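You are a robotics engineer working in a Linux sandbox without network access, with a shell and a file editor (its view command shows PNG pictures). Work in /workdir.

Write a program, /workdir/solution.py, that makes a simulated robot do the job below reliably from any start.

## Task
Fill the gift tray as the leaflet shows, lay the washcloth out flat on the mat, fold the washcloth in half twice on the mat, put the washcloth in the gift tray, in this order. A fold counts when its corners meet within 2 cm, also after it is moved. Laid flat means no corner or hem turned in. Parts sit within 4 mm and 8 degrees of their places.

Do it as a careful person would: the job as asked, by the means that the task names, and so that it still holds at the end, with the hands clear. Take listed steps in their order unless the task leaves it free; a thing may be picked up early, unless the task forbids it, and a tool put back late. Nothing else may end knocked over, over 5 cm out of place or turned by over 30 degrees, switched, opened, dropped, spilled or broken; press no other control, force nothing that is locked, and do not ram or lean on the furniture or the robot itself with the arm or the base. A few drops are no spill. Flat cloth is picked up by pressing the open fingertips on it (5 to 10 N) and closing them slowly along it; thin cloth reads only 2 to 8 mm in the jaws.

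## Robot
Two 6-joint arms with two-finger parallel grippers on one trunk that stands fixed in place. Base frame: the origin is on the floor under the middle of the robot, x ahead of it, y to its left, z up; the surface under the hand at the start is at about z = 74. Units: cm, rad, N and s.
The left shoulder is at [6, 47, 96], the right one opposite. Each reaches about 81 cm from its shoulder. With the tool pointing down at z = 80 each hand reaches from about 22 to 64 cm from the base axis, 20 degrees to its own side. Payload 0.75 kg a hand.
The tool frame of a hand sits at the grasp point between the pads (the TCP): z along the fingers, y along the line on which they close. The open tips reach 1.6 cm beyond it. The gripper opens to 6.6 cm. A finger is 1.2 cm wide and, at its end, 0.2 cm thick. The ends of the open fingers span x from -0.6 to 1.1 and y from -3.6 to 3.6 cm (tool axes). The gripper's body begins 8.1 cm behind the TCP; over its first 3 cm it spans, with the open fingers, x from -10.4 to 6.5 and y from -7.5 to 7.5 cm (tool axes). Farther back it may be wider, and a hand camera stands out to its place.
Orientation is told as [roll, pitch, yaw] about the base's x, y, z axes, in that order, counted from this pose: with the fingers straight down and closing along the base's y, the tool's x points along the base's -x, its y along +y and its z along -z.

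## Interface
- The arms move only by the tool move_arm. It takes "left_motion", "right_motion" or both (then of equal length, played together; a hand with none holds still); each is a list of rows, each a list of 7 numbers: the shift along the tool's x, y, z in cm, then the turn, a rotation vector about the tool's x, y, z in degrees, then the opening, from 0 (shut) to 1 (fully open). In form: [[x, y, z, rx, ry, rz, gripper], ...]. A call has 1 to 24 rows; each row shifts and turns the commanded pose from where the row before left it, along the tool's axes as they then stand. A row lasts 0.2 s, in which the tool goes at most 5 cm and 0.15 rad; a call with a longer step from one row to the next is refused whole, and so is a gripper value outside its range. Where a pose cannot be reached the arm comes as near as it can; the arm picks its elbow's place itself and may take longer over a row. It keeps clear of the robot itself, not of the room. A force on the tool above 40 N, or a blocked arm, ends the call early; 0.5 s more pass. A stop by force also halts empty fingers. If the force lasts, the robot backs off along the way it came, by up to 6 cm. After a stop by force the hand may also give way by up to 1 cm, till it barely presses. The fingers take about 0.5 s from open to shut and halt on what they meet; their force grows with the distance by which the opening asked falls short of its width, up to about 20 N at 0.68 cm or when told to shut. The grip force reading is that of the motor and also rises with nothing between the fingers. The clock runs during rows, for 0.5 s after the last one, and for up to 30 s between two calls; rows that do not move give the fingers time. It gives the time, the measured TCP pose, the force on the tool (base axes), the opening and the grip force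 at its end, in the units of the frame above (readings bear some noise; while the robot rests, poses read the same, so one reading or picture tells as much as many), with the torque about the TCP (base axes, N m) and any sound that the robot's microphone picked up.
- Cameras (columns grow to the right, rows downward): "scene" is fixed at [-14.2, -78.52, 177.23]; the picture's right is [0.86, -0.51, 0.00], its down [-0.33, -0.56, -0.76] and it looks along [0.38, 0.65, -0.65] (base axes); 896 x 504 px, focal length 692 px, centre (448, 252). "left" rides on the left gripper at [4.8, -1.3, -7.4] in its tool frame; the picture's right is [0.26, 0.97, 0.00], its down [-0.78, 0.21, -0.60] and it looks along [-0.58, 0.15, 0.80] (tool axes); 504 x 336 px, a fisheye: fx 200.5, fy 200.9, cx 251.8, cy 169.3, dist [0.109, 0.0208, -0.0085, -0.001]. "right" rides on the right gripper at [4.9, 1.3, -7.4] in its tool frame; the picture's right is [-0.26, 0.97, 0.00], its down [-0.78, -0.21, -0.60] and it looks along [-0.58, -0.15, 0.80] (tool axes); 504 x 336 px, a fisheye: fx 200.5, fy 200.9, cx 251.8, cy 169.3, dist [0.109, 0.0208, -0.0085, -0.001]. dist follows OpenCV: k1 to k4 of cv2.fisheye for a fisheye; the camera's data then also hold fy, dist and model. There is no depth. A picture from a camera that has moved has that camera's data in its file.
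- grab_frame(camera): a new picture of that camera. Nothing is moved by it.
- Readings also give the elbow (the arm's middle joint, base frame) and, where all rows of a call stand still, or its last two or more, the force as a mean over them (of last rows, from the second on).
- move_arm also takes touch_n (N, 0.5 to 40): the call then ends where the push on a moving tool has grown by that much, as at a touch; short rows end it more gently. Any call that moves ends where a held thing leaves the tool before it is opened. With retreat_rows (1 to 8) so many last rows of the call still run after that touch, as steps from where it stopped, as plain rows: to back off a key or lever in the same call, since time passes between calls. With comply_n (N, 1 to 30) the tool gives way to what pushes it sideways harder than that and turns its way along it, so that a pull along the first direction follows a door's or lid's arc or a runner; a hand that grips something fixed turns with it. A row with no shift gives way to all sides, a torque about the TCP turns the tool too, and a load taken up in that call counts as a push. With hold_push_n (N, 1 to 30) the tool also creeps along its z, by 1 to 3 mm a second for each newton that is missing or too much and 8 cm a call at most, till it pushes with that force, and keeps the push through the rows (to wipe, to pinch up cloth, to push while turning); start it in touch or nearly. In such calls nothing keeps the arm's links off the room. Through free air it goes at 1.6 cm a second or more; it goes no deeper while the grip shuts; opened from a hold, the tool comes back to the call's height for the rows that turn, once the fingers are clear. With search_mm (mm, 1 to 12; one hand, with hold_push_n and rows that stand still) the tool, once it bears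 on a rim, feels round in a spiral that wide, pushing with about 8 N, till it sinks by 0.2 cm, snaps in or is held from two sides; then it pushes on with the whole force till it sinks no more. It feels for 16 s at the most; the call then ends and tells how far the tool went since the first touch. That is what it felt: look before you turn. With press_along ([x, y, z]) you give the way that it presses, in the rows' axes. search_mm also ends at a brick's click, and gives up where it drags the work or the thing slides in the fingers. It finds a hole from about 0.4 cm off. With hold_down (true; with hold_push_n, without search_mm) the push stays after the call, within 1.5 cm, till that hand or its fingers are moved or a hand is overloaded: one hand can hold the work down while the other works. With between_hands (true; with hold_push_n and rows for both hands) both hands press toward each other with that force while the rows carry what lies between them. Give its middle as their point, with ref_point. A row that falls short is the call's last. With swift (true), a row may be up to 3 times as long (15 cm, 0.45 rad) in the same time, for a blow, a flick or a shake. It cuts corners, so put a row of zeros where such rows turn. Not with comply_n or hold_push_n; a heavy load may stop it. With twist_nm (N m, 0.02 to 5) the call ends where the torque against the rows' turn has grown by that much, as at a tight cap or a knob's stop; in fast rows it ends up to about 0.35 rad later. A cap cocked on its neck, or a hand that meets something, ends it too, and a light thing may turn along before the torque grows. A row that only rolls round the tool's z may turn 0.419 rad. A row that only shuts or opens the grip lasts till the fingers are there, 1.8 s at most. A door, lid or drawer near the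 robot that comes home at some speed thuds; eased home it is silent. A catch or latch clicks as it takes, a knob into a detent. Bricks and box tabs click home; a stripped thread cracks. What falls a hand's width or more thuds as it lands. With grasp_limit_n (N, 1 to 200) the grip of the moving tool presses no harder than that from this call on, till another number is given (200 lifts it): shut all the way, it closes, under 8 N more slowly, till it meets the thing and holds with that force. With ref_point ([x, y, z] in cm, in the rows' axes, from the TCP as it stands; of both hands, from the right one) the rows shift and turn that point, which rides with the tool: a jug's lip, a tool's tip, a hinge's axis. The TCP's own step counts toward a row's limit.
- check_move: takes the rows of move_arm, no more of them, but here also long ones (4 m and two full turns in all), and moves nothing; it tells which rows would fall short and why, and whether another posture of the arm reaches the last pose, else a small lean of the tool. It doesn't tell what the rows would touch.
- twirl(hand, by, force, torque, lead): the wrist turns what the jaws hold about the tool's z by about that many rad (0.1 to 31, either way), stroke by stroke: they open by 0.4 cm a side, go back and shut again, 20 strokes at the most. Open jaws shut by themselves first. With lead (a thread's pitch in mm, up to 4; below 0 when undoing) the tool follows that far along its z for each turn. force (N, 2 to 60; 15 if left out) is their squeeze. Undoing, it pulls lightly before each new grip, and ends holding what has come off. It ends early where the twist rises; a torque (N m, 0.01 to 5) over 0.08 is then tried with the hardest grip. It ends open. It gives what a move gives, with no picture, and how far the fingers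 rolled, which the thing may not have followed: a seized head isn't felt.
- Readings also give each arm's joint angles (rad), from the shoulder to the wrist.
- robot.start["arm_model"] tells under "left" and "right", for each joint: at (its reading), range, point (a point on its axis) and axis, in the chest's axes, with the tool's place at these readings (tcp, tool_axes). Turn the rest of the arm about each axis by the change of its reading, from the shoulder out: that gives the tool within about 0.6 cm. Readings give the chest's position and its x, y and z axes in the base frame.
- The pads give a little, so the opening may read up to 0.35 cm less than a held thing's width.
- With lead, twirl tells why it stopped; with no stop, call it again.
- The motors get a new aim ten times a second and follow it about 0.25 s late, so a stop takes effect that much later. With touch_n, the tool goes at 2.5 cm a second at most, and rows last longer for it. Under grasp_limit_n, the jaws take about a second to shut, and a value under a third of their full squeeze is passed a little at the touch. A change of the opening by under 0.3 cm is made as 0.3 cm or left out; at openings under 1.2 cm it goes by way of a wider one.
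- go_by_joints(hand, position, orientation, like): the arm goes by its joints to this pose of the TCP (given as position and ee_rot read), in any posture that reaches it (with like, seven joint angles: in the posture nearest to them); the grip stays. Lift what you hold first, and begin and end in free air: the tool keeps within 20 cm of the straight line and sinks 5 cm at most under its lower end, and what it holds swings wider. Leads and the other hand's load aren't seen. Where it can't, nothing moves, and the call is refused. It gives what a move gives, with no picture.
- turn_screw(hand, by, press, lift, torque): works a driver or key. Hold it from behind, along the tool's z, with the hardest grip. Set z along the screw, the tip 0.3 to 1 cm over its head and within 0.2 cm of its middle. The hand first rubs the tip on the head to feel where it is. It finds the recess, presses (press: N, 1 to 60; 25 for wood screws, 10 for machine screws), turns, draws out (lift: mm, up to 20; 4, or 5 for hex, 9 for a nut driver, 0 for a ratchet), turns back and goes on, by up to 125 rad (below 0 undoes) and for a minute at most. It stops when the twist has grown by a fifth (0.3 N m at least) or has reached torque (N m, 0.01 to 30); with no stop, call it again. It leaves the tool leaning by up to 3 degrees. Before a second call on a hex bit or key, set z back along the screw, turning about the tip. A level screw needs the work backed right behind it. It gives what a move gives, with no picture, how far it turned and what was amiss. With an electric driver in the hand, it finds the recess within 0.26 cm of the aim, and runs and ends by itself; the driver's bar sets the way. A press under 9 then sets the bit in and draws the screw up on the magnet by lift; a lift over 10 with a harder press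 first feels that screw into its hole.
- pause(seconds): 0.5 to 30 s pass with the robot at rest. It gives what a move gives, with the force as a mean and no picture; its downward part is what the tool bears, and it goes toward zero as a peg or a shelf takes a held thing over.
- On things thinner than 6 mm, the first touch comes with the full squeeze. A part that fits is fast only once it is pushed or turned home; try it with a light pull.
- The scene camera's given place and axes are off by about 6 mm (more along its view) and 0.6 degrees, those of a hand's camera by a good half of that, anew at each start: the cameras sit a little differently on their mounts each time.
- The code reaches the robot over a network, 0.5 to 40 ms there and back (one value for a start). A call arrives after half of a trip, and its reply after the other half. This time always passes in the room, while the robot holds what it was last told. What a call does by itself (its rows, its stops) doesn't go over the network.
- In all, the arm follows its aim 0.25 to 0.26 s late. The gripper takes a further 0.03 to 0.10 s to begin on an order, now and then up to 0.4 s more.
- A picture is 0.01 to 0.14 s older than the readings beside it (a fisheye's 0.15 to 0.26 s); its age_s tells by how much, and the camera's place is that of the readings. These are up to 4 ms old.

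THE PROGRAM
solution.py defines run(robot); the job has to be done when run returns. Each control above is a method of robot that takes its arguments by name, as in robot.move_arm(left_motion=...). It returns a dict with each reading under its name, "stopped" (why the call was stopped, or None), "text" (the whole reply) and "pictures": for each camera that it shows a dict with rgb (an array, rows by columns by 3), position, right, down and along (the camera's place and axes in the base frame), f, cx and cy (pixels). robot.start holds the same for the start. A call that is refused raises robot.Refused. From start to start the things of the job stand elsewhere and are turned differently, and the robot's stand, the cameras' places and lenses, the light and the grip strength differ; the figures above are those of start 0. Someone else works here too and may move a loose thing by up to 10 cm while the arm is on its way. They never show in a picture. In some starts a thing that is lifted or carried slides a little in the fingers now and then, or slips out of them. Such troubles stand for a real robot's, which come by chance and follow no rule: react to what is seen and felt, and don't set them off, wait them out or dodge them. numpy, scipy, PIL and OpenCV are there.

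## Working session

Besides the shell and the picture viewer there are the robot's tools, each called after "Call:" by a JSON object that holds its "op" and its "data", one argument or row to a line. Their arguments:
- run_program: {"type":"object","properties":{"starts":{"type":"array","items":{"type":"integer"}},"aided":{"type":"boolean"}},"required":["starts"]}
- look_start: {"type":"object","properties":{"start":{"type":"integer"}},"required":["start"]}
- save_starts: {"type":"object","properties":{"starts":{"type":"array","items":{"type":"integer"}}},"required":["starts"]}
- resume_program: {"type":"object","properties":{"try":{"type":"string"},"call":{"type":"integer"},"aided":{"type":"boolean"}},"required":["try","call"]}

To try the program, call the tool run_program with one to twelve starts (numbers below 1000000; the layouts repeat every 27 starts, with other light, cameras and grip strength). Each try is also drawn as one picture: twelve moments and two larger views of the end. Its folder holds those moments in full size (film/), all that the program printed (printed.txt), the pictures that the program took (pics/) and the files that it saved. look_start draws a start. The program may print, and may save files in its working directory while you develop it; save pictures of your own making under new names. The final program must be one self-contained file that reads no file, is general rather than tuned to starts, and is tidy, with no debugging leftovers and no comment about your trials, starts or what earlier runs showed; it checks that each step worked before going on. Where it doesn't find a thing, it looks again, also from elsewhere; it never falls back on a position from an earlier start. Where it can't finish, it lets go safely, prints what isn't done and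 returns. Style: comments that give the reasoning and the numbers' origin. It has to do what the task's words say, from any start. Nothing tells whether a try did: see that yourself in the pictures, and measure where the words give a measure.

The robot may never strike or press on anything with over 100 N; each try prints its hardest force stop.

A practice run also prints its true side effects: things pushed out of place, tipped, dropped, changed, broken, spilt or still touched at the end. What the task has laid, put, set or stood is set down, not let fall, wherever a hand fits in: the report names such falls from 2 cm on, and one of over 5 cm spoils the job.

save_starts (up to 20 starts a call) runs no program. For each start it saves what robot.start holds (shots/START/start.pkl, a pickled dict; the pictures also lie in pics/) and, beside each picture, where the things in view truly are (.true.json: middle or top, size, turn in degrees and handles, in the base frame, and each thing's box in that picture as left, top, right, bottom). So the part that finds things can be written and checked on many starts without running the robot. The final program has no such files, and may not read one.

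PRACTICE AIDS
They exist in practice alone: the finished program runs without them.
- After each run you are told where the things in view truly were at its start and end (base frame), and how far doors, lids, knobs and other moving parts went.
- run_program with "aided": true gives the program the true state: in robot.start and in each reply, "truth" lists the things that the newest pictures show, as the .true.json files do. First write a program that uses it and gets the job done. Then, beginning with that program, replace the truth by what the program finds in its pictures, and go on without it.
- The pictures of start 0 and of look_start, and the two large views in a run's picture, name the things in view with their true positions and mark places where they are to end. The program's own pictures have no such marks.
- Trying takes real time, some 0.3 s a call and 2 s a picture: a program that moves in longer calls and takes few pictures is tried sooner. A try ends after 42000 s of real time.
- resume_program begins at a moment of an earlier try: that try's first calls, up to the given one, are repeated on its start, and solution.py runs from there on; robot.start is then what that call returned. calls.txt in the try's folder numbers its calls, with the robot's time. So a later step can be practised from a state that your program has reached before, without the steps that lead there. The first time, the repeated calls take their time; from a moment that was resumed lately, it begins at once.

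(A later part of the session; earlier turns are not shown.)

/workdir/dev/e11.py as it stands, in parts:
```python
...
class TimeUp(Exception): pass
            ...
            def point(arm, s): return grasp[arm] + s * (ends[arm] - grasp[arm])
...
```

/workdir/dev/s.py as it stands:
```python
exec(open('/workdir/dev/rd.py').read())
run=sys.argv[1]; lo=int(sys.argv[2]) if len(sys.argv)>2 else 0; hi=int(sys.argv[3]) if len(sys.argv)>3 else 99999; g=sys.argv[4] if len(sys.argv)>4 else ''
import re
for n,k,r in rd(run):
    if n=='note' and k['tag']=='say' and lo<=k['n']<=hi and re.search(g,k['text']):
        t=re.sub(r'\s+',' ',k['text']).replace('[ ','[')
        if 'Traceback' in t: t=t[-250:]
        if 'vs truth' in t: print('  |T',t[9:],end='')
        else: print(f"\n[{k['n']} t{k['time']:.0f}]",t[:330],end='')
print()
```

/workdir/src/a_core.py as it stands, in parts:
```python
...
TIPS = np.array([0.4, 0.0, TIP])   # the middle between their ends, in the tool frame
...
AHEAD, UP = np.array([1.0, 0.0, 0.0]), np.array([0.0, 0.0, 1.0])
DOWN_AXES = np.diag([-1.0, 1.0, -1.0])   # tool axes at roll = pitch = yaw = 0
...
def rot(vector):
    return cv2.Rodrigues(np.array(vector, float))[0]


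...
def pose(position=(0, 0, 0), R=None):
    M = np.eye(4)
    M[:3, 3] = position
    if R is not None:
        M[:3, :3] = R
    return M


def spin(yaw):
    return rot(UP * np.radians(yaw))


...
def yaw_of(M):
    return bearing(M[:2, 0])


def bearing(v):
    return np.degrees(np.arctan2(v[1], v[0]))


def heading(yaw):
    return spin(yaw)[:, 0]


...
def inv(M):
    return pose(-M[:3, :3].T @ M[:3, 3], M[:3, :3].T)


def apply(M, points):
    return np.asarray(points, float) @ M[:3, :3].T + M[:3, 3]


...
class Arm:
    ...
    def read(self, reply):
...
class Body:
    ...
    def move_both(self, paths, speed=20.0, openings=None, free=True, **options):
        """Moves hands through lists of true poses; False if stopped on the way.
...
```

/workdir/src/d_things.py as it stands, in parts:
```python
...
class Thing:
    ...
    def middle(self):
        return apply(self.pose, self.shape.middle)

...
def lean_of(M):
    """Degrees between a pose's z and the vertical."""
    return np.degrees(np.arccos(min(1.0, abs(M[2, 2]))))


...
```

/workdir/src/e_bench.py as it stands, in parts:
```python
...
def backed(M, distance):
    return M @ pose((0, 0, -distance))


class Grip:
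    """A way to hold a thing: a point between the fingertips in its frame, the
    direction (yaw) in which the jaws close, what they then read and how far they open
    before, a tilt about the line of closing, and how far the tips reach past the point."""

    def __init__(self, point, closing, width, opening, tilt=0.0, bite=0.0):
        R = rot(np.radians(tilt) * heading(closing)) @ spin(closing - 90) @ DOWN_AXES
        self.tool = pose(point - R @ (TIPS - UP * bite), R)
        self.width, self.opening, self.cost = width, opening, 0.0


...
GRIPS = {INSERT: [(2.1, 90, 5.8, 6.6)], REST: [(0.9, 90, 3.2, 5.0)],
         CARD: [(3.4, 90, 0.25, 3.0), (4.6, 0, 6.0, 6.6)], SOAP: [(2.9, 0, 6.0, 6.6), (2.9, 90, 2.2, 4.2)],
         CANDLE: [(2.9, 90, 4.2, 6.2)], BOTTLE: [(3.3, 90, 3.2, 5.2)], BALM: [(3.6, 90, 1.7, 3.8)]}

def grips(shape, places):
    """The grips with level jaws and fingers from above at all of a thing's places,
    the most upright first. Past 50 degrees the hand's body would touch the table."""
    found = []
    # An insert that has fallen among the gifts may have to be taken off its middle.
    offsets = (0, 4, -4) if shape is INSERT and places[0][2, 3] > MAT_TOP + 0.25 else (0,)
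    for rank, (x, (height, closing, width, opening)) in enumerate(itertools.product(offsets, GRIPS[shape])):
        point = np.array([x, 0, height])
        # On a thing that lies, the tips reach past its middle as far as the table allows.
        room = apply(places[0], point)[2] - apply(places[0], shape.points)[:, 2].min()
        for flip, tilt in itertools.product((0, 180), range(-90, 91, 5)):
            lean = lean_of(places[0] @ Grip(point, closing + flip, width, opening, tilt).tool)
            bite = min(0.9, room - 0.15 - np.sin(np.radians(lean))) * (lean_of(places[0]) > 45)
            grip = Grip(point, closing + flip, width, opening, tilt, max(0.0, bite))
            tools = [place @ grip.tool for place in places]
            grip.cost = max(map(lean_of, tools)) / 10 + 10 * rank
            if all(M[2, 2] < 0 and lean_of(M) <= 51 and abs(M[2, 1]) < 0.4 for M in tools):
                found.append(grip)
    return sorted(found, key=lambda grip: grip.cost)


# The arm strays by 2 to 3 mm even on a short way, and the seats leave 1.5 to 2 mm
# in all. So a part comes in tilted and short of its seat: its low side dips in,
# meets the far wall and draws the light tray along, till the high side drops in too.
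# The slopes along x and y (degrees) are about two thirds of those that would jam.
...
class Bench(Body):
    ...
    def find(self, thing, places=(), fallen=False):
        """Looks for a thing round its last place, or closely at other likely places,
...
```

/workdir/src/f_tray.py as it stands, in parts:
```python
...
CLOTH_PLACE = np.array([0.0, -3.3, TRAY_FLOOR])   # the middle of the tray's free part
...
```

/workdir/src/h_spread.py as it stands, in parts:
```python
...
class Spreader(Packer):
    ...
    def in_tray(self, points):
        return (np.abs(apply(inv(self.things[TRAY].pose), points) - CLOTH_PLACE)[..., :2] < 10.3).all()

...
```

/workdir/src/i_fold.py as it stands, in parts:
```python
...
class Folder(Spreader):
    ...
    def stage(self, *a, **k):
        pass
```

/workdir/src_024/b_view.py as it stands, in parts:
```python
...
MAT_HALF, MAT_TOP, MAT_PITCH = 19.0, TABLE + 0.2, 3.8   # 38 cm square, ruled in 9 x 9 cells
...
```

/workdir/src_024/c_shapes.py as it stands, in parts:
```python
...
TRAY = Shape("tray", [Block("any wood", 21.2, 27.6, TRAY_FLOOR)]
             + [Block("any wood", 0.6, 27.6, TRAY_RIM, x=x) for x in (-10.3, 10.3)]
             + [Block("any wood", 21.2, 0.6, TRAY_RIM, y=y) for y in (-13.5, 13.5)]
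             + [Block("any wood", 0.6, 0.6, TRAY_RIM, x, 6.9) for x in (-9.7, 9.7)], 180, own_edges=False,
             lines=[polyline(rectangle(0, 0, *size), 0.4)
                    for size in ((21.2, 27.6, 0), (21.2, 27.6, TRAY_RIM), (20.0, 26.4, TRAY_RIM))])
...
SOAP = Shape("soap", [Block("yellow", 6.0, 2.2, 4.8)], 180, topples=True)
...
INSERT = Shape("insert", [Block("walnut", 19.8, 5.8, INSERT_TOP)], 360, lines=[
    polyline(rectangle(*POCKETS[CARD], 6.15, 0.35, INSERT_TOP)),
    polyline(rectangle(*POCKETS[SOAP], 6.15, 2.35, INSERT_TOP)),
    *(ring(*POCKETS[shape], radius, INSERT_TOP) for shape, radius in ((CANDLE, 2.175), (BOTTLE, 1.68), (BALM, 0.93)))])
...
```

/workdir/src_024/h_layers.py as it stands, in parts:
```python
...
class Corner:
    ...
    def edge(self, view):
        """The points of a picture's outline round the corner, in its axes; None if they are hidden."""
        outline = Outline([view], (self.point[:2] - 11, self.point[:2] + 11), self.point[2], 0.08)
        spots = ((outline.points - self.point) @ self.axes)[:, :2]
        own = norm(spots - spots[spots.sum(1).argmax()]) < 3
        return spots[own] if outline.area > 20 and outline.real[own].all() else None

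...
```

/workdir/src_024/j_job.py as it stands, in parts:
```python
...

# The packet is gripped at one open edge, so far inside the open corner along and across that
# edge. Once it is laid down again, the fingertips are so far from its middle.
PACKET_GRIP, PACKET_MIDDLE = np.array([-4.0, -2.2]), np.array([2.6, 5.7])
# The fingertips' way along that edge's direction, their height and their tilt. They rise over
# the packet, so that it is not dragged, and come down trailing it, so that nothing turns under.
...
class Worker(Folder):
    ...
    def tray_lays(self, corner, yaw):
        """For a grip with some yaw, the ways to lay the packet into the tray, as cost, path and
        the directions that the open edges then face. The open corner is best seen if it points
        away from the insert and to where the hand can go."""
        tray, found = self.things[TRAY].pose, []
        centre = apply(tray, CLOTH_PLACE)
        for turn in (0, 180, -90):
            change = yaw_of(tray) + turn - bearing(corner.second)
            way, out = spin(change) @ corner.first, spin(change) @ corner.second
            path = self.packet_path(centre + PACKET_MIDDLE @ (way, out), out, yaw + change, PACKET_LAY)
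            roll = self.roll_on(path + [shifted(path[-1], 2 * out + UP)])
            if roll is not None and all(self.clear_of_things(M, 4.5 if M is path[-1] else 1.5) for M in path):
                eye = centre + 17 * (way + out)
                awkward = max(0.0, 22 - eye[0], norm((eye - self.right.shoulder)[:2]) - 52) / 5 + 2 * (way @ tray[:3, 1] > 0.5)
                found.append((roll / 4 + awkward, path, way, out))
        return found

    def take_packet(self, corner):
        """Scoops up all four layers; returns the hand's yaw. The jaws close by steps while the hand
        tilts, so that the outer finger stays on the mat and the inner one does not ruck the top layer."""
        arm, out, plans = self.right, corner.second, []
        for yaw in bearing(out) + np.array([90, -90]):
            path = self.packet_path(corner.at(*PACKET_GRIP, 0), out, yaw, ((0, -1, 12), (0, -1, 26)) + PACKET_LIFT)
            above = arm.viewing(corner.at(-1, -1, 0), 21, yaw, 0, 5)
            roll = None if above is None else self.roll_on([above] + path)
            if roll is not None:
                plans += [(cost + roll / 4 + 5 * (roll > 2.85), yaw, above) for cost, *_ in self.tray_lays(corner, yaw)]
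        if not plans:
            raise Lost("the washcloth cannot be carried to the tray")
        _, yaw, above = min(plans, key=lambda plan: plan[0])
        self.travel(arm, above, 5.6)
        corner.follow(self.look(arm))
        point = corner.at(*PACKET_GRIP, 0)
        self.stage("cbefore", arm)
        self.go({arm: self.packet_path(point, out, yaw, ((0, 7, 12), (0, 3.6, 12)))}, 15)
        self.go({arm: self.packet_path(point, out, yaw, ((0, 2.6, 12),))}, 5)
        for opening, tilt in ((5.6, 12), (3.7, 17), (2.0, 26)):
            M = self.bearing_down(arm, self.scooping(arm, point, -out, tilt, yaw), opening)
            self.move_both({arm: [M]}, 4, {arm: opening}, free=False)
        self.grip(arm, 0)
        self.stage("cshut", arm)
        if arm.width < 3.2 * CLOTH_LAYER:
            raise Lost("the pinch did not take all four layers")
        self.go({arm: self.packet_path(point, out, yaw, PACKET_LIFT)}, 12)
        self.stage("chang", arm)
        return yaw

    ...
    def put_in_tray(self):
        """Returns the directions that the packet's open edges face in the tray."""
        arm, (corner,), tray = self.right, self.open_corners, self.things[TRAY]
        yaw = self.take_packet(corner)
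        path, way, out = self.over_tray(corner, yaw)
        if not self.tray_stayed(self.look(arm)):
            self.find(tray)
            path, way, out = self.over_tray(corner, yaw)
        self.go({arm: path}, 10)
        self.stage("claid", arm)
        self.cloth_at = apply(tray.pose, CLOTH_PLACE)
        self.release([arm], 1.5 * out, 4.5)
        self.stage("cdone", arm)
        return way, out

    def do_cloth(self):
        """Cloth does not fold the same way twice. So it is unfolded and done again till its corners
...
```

```bash
cd /workdir; ls runs/025_start299 runs/024_start282; head -c 1500 runs/025_start299/printed.txt; python3 dev/s.py 025_start299 36 70 | cut -c1-220; cat dev/t_slips.py
```

```text
runs/024_start282:
calls.txt
film
film.png
log.pkl
pics
printed.txt
solution.py

runs/025_start299:
calls.txt
film
film.png
log.pkl
pics
printed.txt
solution.py
sim 620.8 real 2149 cpu 59

[36 t31] audit stock tray -0.00,0.12,-0.02,0d | insert 0.02,0.01,-0.03,0d | card r 0.05,-0.03,0.02,-0d | card 0.05,-0.03,0.02,-0d | soap 0.04,-0.07,-0.24,0d | candle 0.10,0.03,-0.28,0d | bottle 0.02,0.17,-0.14,0d | lip b
[36 t31] tray shift [0. 0. 0.]
[39 t44] refit card rest [0.01 0.04 -0.1 -0.05 -0.13 0.07] 0.82 104  |T  [0.06 0.02 -0.08] -0.2
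[42 t50] take card rest [0.06 0.04 0.04] [0.4 -0.5 1.7]
[43 t51] width 3.12 20.1
[46 t56] STOP stopped in row 5 (left hand): the held thing left the tool; the commanded pose is now the measured one
[46 t56] LOST the card rest slipped out of the left hand
[56 t70] refit card rest [0.15 0.13 -0.05 -0.29 -0.01 0.24] 0.84 134  |T  [0.02 0.08 -0.06] -0.4
[59 t76] take card rest [0.14 -0.1 0.34] [-0.2 -0.3 2.5]
[60 t77] width 3.12 20.0
[64 t82] refit card rest held [0.01 0.08 0.03 0.41 0.19 -0.4 ] 0.69 51  |T  [0.05 0.01 0.01] -0.5
[65 t84] set down card rest [0.38 0.68 0.15 0.01 -0.01 0.01] [0.5 -0.7 0.4]
[70 t91] refit insert [0.01 -0.01 0.03 0.03 -0.44 0. ] 0.91 312  |T  [0.03 -0. -0. ] 0.2
exec(open('/workdir/dev/rd.py').read())
import re
for d in sorted(glob.glob('/workdir/runs/0[12]*_start*')):
    run=os.path.basename(d)
    if not os.path.exists(d+'/log.pkl'): continue
    try: log=rd(run)
    except Exception as e: continue
    S=[(k['n'],k['text']) for n,k,r in log if n=='note' and k['tag']=='say']
    if not any(t.startswith('take ') for n,t in S): continue
    takes=[t.split('[')[0][5:].strip() for n,t in S if t.startswith('take ')]
    out=[];cur=None;ways=0
    for n,t in S:
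        if t.startswith('take '): cur=t.split('[')[0][5:].strip()
        if t.startswith('way'): ways+=1
        if t.startswith('seated'): 
            if ways: out.append(f'{cur}:{ways}')
            ways=0
        if t.startswith('LOST'): out.append(f'<{n} {t[5:45]}>')
    print(run,len(takes),'takes',' '.join(out))
    del log
```

```bash
cd /workdir; python3 - <<'E'
p='src/j_job.py'; s=open(p).read()
s=s.replace('''# The packet is gripped at one open edge, so far inside the open corner along and across that
# edge. Once it is laid down again, the fingertips are so far from its middle.
PACKET_GRIP, PACKET_MIDDLE = np.array([-4.0, -2.2]), np.array([2.6, 5.7])''','''# The packet is gripped at one open edge, so far inside the open corner along and across that
# edge. Laid down again, its middle trails so far behind the fingertips, and since it hung
# from off its middle, it has turned by so many degrees.
PACKET_GRIP, PACKET_MIDDLE, PACKET_TURN = np.array([-4.0, -2.2]), np.array([2.7, 4.7]), 16''')
s=s.replace('''        centre = apply(tray, CLOTH_PLACE)
        for turn in (0, 180, -90):
            change = yaw_of(tray) + turn - bearing(corner.second)''','''        centre, askew = apply(tray, CLOTH_PLACE), PACKET_TURN * np.linalg.det(corner.axes)
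        for turn in (0, 180, -90):
            change = yaw_of(tray) + turn - askew - bearing(corner.second)''')
s=s.replace('''            self.move_both({arm: [M]}, 4, {arm: opening}, free=False)
''','''            # As the cloth buckles between the jaws, the robot may take it for lost and stop.
            any(self.move_both({arm: [M]}, 4, {arm: opening}, free=False) for _ in range(2))
''')
s=s.replace('''        self.stage("cdone", arm)
        return way, out''','''        self.stage("cdone", arm)
        self.find(tray)   # the cloth may have drawn it along
        self.cloth_at = apply(tray.pose, CLOTH_PLACE)
        return way, out''')
open(p,'w').write(s)
p='src/h_spread.py'; s=open(p).read()
s=s.replace('''        return (np.abs(apply(inv(self.things[TRAY].pose), points) - CLOTH_PLACE)[..., :2] < 10.3).all()''','''        """Whether points lie in the tray's free part, or at most over its walls."""
        return (np.abs(apply(inv(self.things[TRAY].pose), points) - CLOTH_PLACE)[..., :2] < TRAY.size[0] / 2).all()''')
open(p,'w').write(s)
p='src/e_bench.py'; s=open(p).read()
old=s[s.index("def grips(shape, places):"):s.index("# The arm strays by 2 to 3 mm even on a short way")]
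new='''def grips(shape, places):
    """The grips with level jaws and fingers from above at all of a thing's places,
    the most upright first. Past 50 degrees the hand's body would touch the table."""
    # An insert that has fallen among the gifts may have to be taken off its middle.
    offsets = (0, 4, -4) if shape is INSERT and places[0][2, 3] > MAT_TOP + 0.25 else (0,)
    kinds, found = [(pose((x, 0, height)), *kind) for x in offsets for height, *kind in GRIPS[shape]], []
    if shape is SOAP:   # lying flat, it can also be taken by its top and its foot
        kinds.append((pose(shape.middle, rot([0, np.pi / 2, 0])), 0, shape.size[2], 6.2))
    for rank, (frame, closing, width, opening) in enumerate(kinds):
        # On a thing that lies, the tips reach past its middle as far as the table allows.
        room = (places[0] @ frame)[2, 3] - apply(places[0], shape.points)[:, 2].min()
        for flip, tilt in itertools.product((0, 180), range(-90, 91, 5)):
            grip = Grip(np.zeros(3), closing + flip, width, opening, tilt)
            lean = lean_of(places[0] @ frame @ grip.tool)
            bite = min(0.9, room - 0.15 - np.sin(np.radians(lean))) * (lean_of(places[0]) > 45)
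            grip.tool = frame @ backed(grip.tool, -max(0.0, bite))
            tools = [place @ grip.tool for place in places]
            grip.cost = max(map(lean_of, tools)) / 10 + 10 * rank
            if all(M[2, 2] < 0 and lean_of(M) <= 51 and abs(M[2, 1]) < 0.4 for M in tools):
                found.append(grip)
    return sorted(found, key=lambda grip: grip.cost)


'''
s=s.replace(old,new)
s=s.replace('''    before, a tilt about the line of closing, and how far the tips reach past the point."""

    def __init__(self, point, closing, width, opening, tilt=0.0, bite=0.0):
        R = rot(np.radians(tilt) * heading(closing)) @ spin(closing - 90) @ DOWN_AXES
        self.tool = pose(point - R @ (TIPS - UP * bite), R)''','''    before, and a tilt about the line of closing."""

    def __init__(self, point, closing, width, opening, tilt=0.0):
        R = rot(np.radians(tilt) * heading(closing)) @ spin(closing - 90) @ DOWN_AXES
        self.tool = pose(point - R @ TIPS, R)''')
open(p,'w').write(s)
E
cat dev/t_mock7b.py | head -60; cat dev/build.sh dev/mock_all.sh; grep -n "def finger_solids" -A22 src/b_view.py
```

```text
import sys,os,time; sys.path.insert(0,'/workdir/dev'); sys.path.insert(0,'/workdir'); os.chdir('/tmp')
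import solution as S, numpy as np, traceback
from mock import Mock
from truth import truth
N=[int(a) for a in sys.argv[1:]] or range(27)
for n in N:
    m=Mock(S,n); S.LOG=S.Logged(m); S.G=np.eye(4); p=S.Packer(S.LOG); p.mat=S.upright(*S.LOG.truth['mat']['top'],0)
    for a in p.arms: a.lag={1:np.zeros(6),-1:np.zeros(6)}; a.lose_aim()
    T=p.things; missing=[sh.name for sh in T if S.TN[sh.name] not in S.LOG.truth]
    if missing: print(n,'missing',missing); continue
    for sh in (S.TRAY,S.INSERT,S.REST): T[sh].settle(S.tpose(sh.name),None)
    for sh in S.GIFTS: T[sh].settle(S.tpose(sh.name),T[S.TRAY])
    T[S.CARD].settle(S.tpose('card'),T[S.REST])
    w=S.LOG.truth.get('washcloth')
    if w: 
        import cv2
        hull=np.float32(w['corners'])[:,:2].copy(); g=S.level_grid((19,-70),(70,70),1.0,0).reshape(-1,3)
        g=g[[cv2.pointPolygonTest(hull,(float(x),float(y)),False)>0 for x,y,_ in g]]; p.cloth_points=np.vstack([g+[0,0,z] for z in (74.5,76,77.5)])
    def look(a):
        a.view=S.View(m.start['pictures'][a.name],a.tool@a.mount(),a); return a.view
    p.look=look; p.refit=lambda *a:True; p.find=lambda *a,**k:[]; p.spot=lambda *a,**k:True; p.seated=lambda *a:True
    ev=[]
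    close=p.close_on
    def co(arm,thing,g,limit=200):
        m.held[arm.name]=g.width-0.05
        ev.append(f'{arm.name[0]}:{thing.name[:6]}'+(f'/{g.cost:.1f}' if g.cost>0.4 else '')); return close(arm,thing,g,limit)
    p.close_on=co
    sd=p.set_down; p.set_down=lambda a,t,g:(ev.append(f'>{g[0,3]:.0f},{g[1,3]:.0f},{S.yaw_of(g):.0f}'),sd(a,t,g))
    po=p.shove; p.shove=lambda i,g:(ev.append(f'push {i.pose[0,3]:.1f}>{g[0,3]:.1f}'),po(i,g))
    lo=p.lookout
    def lk(a,t,h,mo):
        r=lo(a,t,h,mo); o=(S.inv(mo)@r)[:3,3]; ev.append(f'({o[0]:.0f},{o[1]:.0f}{"h" if o[2]>3 else ""})'); return r
    p.lookout=lk
    ev.append('shift '+str(p.tray_shift()[:2])); t0=time.process_time()
    LY=os.environ.get('LY')
    if LY:
        sh={'c':S.CANDLE,'b':S.BOTTLE,'l':S.BALM,'s':S.SOAP}[LY[0]]; pk=p.pack
        def pack(shape):
            if shape is sh and not hasattr(p,'done'):
                p.done=1; rng=np.random.default_rng(n+int(LY[2:] or 0)); 
                for _ in range(100):
                    loc=rng.uniform((-7,-10,0.5),(7,4,0.5)) if LY[1]=='t' else rng.uniform((-14,17,0),(14,22,0))
                    M=T[S.TRAY].pose@S.upright(*loc,rng.uniform(0,360))@sh.stances[-1]
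                    o=p.obstacles(T[sh]); o=o[o[:,2]>74.8]
                    if S.cdist(S.apply(M,sh.points),o).min()>0.3: break
                T[sh].settle(M,T[S.TRAY] if LY[1]=='t' else None); ev.clear(); ev.append(f'LYING {loc[:2].round()} at {M[:2,3].round()}')
                r=pk(shape); raise S.Trouble('done')
            return pk(shape)
        p.pack=pack
    p.drops=__import__("copy").copy({k:list(v) for k,v in S.DROPS.get(n,{}).items()}) if os.environ.get("DR") else {}
    try: p.fill_tray()
    except Exception as e: ev.append('EXC '+(repr(e) if isinstance(e,S.Trouble) else traceback.format_exc()[-600:]))
    print(n,' '.join(ev),'t',round(m.t),'cpu',round(time.process_time()-t0),[e[1]['text'] for e in S.LOG.log if e[0]=='note' and ('LOST' in e[1].get('text','') or 'fake' in e[1].get('text',''))][:8],flush=True)
#!/bin/bash
cd /workdir; cat src/[a-y]_*.py dev/log.py dev/xc.py "$@" > solution.py; python3 -c "import ast;ast.parse(open('solution.py').read())" && python3 -m pyflakes solution.py 2>/dev/null | head
#!/bin/bash
cd /workdir; timeout 560 python3 dev/$1 all 0 1 2 3 4 5 6 7 8 9 10 11 12 13 > /tmp/m1.txt 2>&1 &
timeout 560 python3 dev/$1 all 14 15 16 17 18 19 20 21 22 23 24 25 26 > /tmp/m2.txt 2>&1; wait; cat /tmp/m1.txt /tmp/m2.txt
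7:def finger_solids(width, margin=0.0):
8-    """Convex hulls of both fingers in the tool frame, as half spaces
9-    (normal, offset): a taper and the knuckle, fitted to their outlines."""
10-    solids = []
11-    for side in (1, -1):
12-        gap = width / 2
13-        taper = [[0, -side, 0, -gap], [0, 0, 1, TIP], [1, 0, 0.11, 1.4], [-1, 0, 0.13, 0.65],
14-                 [0, side, 0.38, gap + 0.86], [0, 0, -1, 7]]
15-        knuckle = [[0, -side, 0, -gap - 0.5], [0, side, 0, gap + 3.9], [0, 0, 1, -3.0],
16-                   [1, 0, -0.28, 2.97], [-1, 0, 0, 2.2], [0, 0, -1, 9]]
17-        solids += [np.array(solid, float) + [0, 0, 0, margin] for solid in (taper, knuckle)]
18-    return solids
19-
20-
21-def entry(origin, directions, solid):
22-    """How far rays go till they enter a convex solid (inf where they miss it)."""
23-    rate = directions @ solid[:, :3].T
24-    t = (solid[:, 3] - solid[:, :3] @ origin) / np.where(np.abs(rate) < 1e-9, 1e-9, rate)
25-    near, far = np.where(rate < 0, t, 0).max(-1), np.where(rate >= 0, t, np.inf).min(-1)
26-    return np.where(near < far, near, np.inf)
27-
28-
29-def sample(image, pixels):
```

```bash
cd /workdir && ls && wc -l src/*.py
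```

```text
dev
pics
runs
shots
solution.py
src
src_024
start0
   441 src/a_core.py
   338 src/b_view.py
    97 src/c_shapes.py
   202 src/d_things.py
   521 src/e_bench.py
   314 src/f_tray.py
   110 src/g_outline.py
   108 src/h_layers.py
   341 src/h_spread.py
   269 src/i_fold.py
   131 src/j_job.py
  2872 total
```

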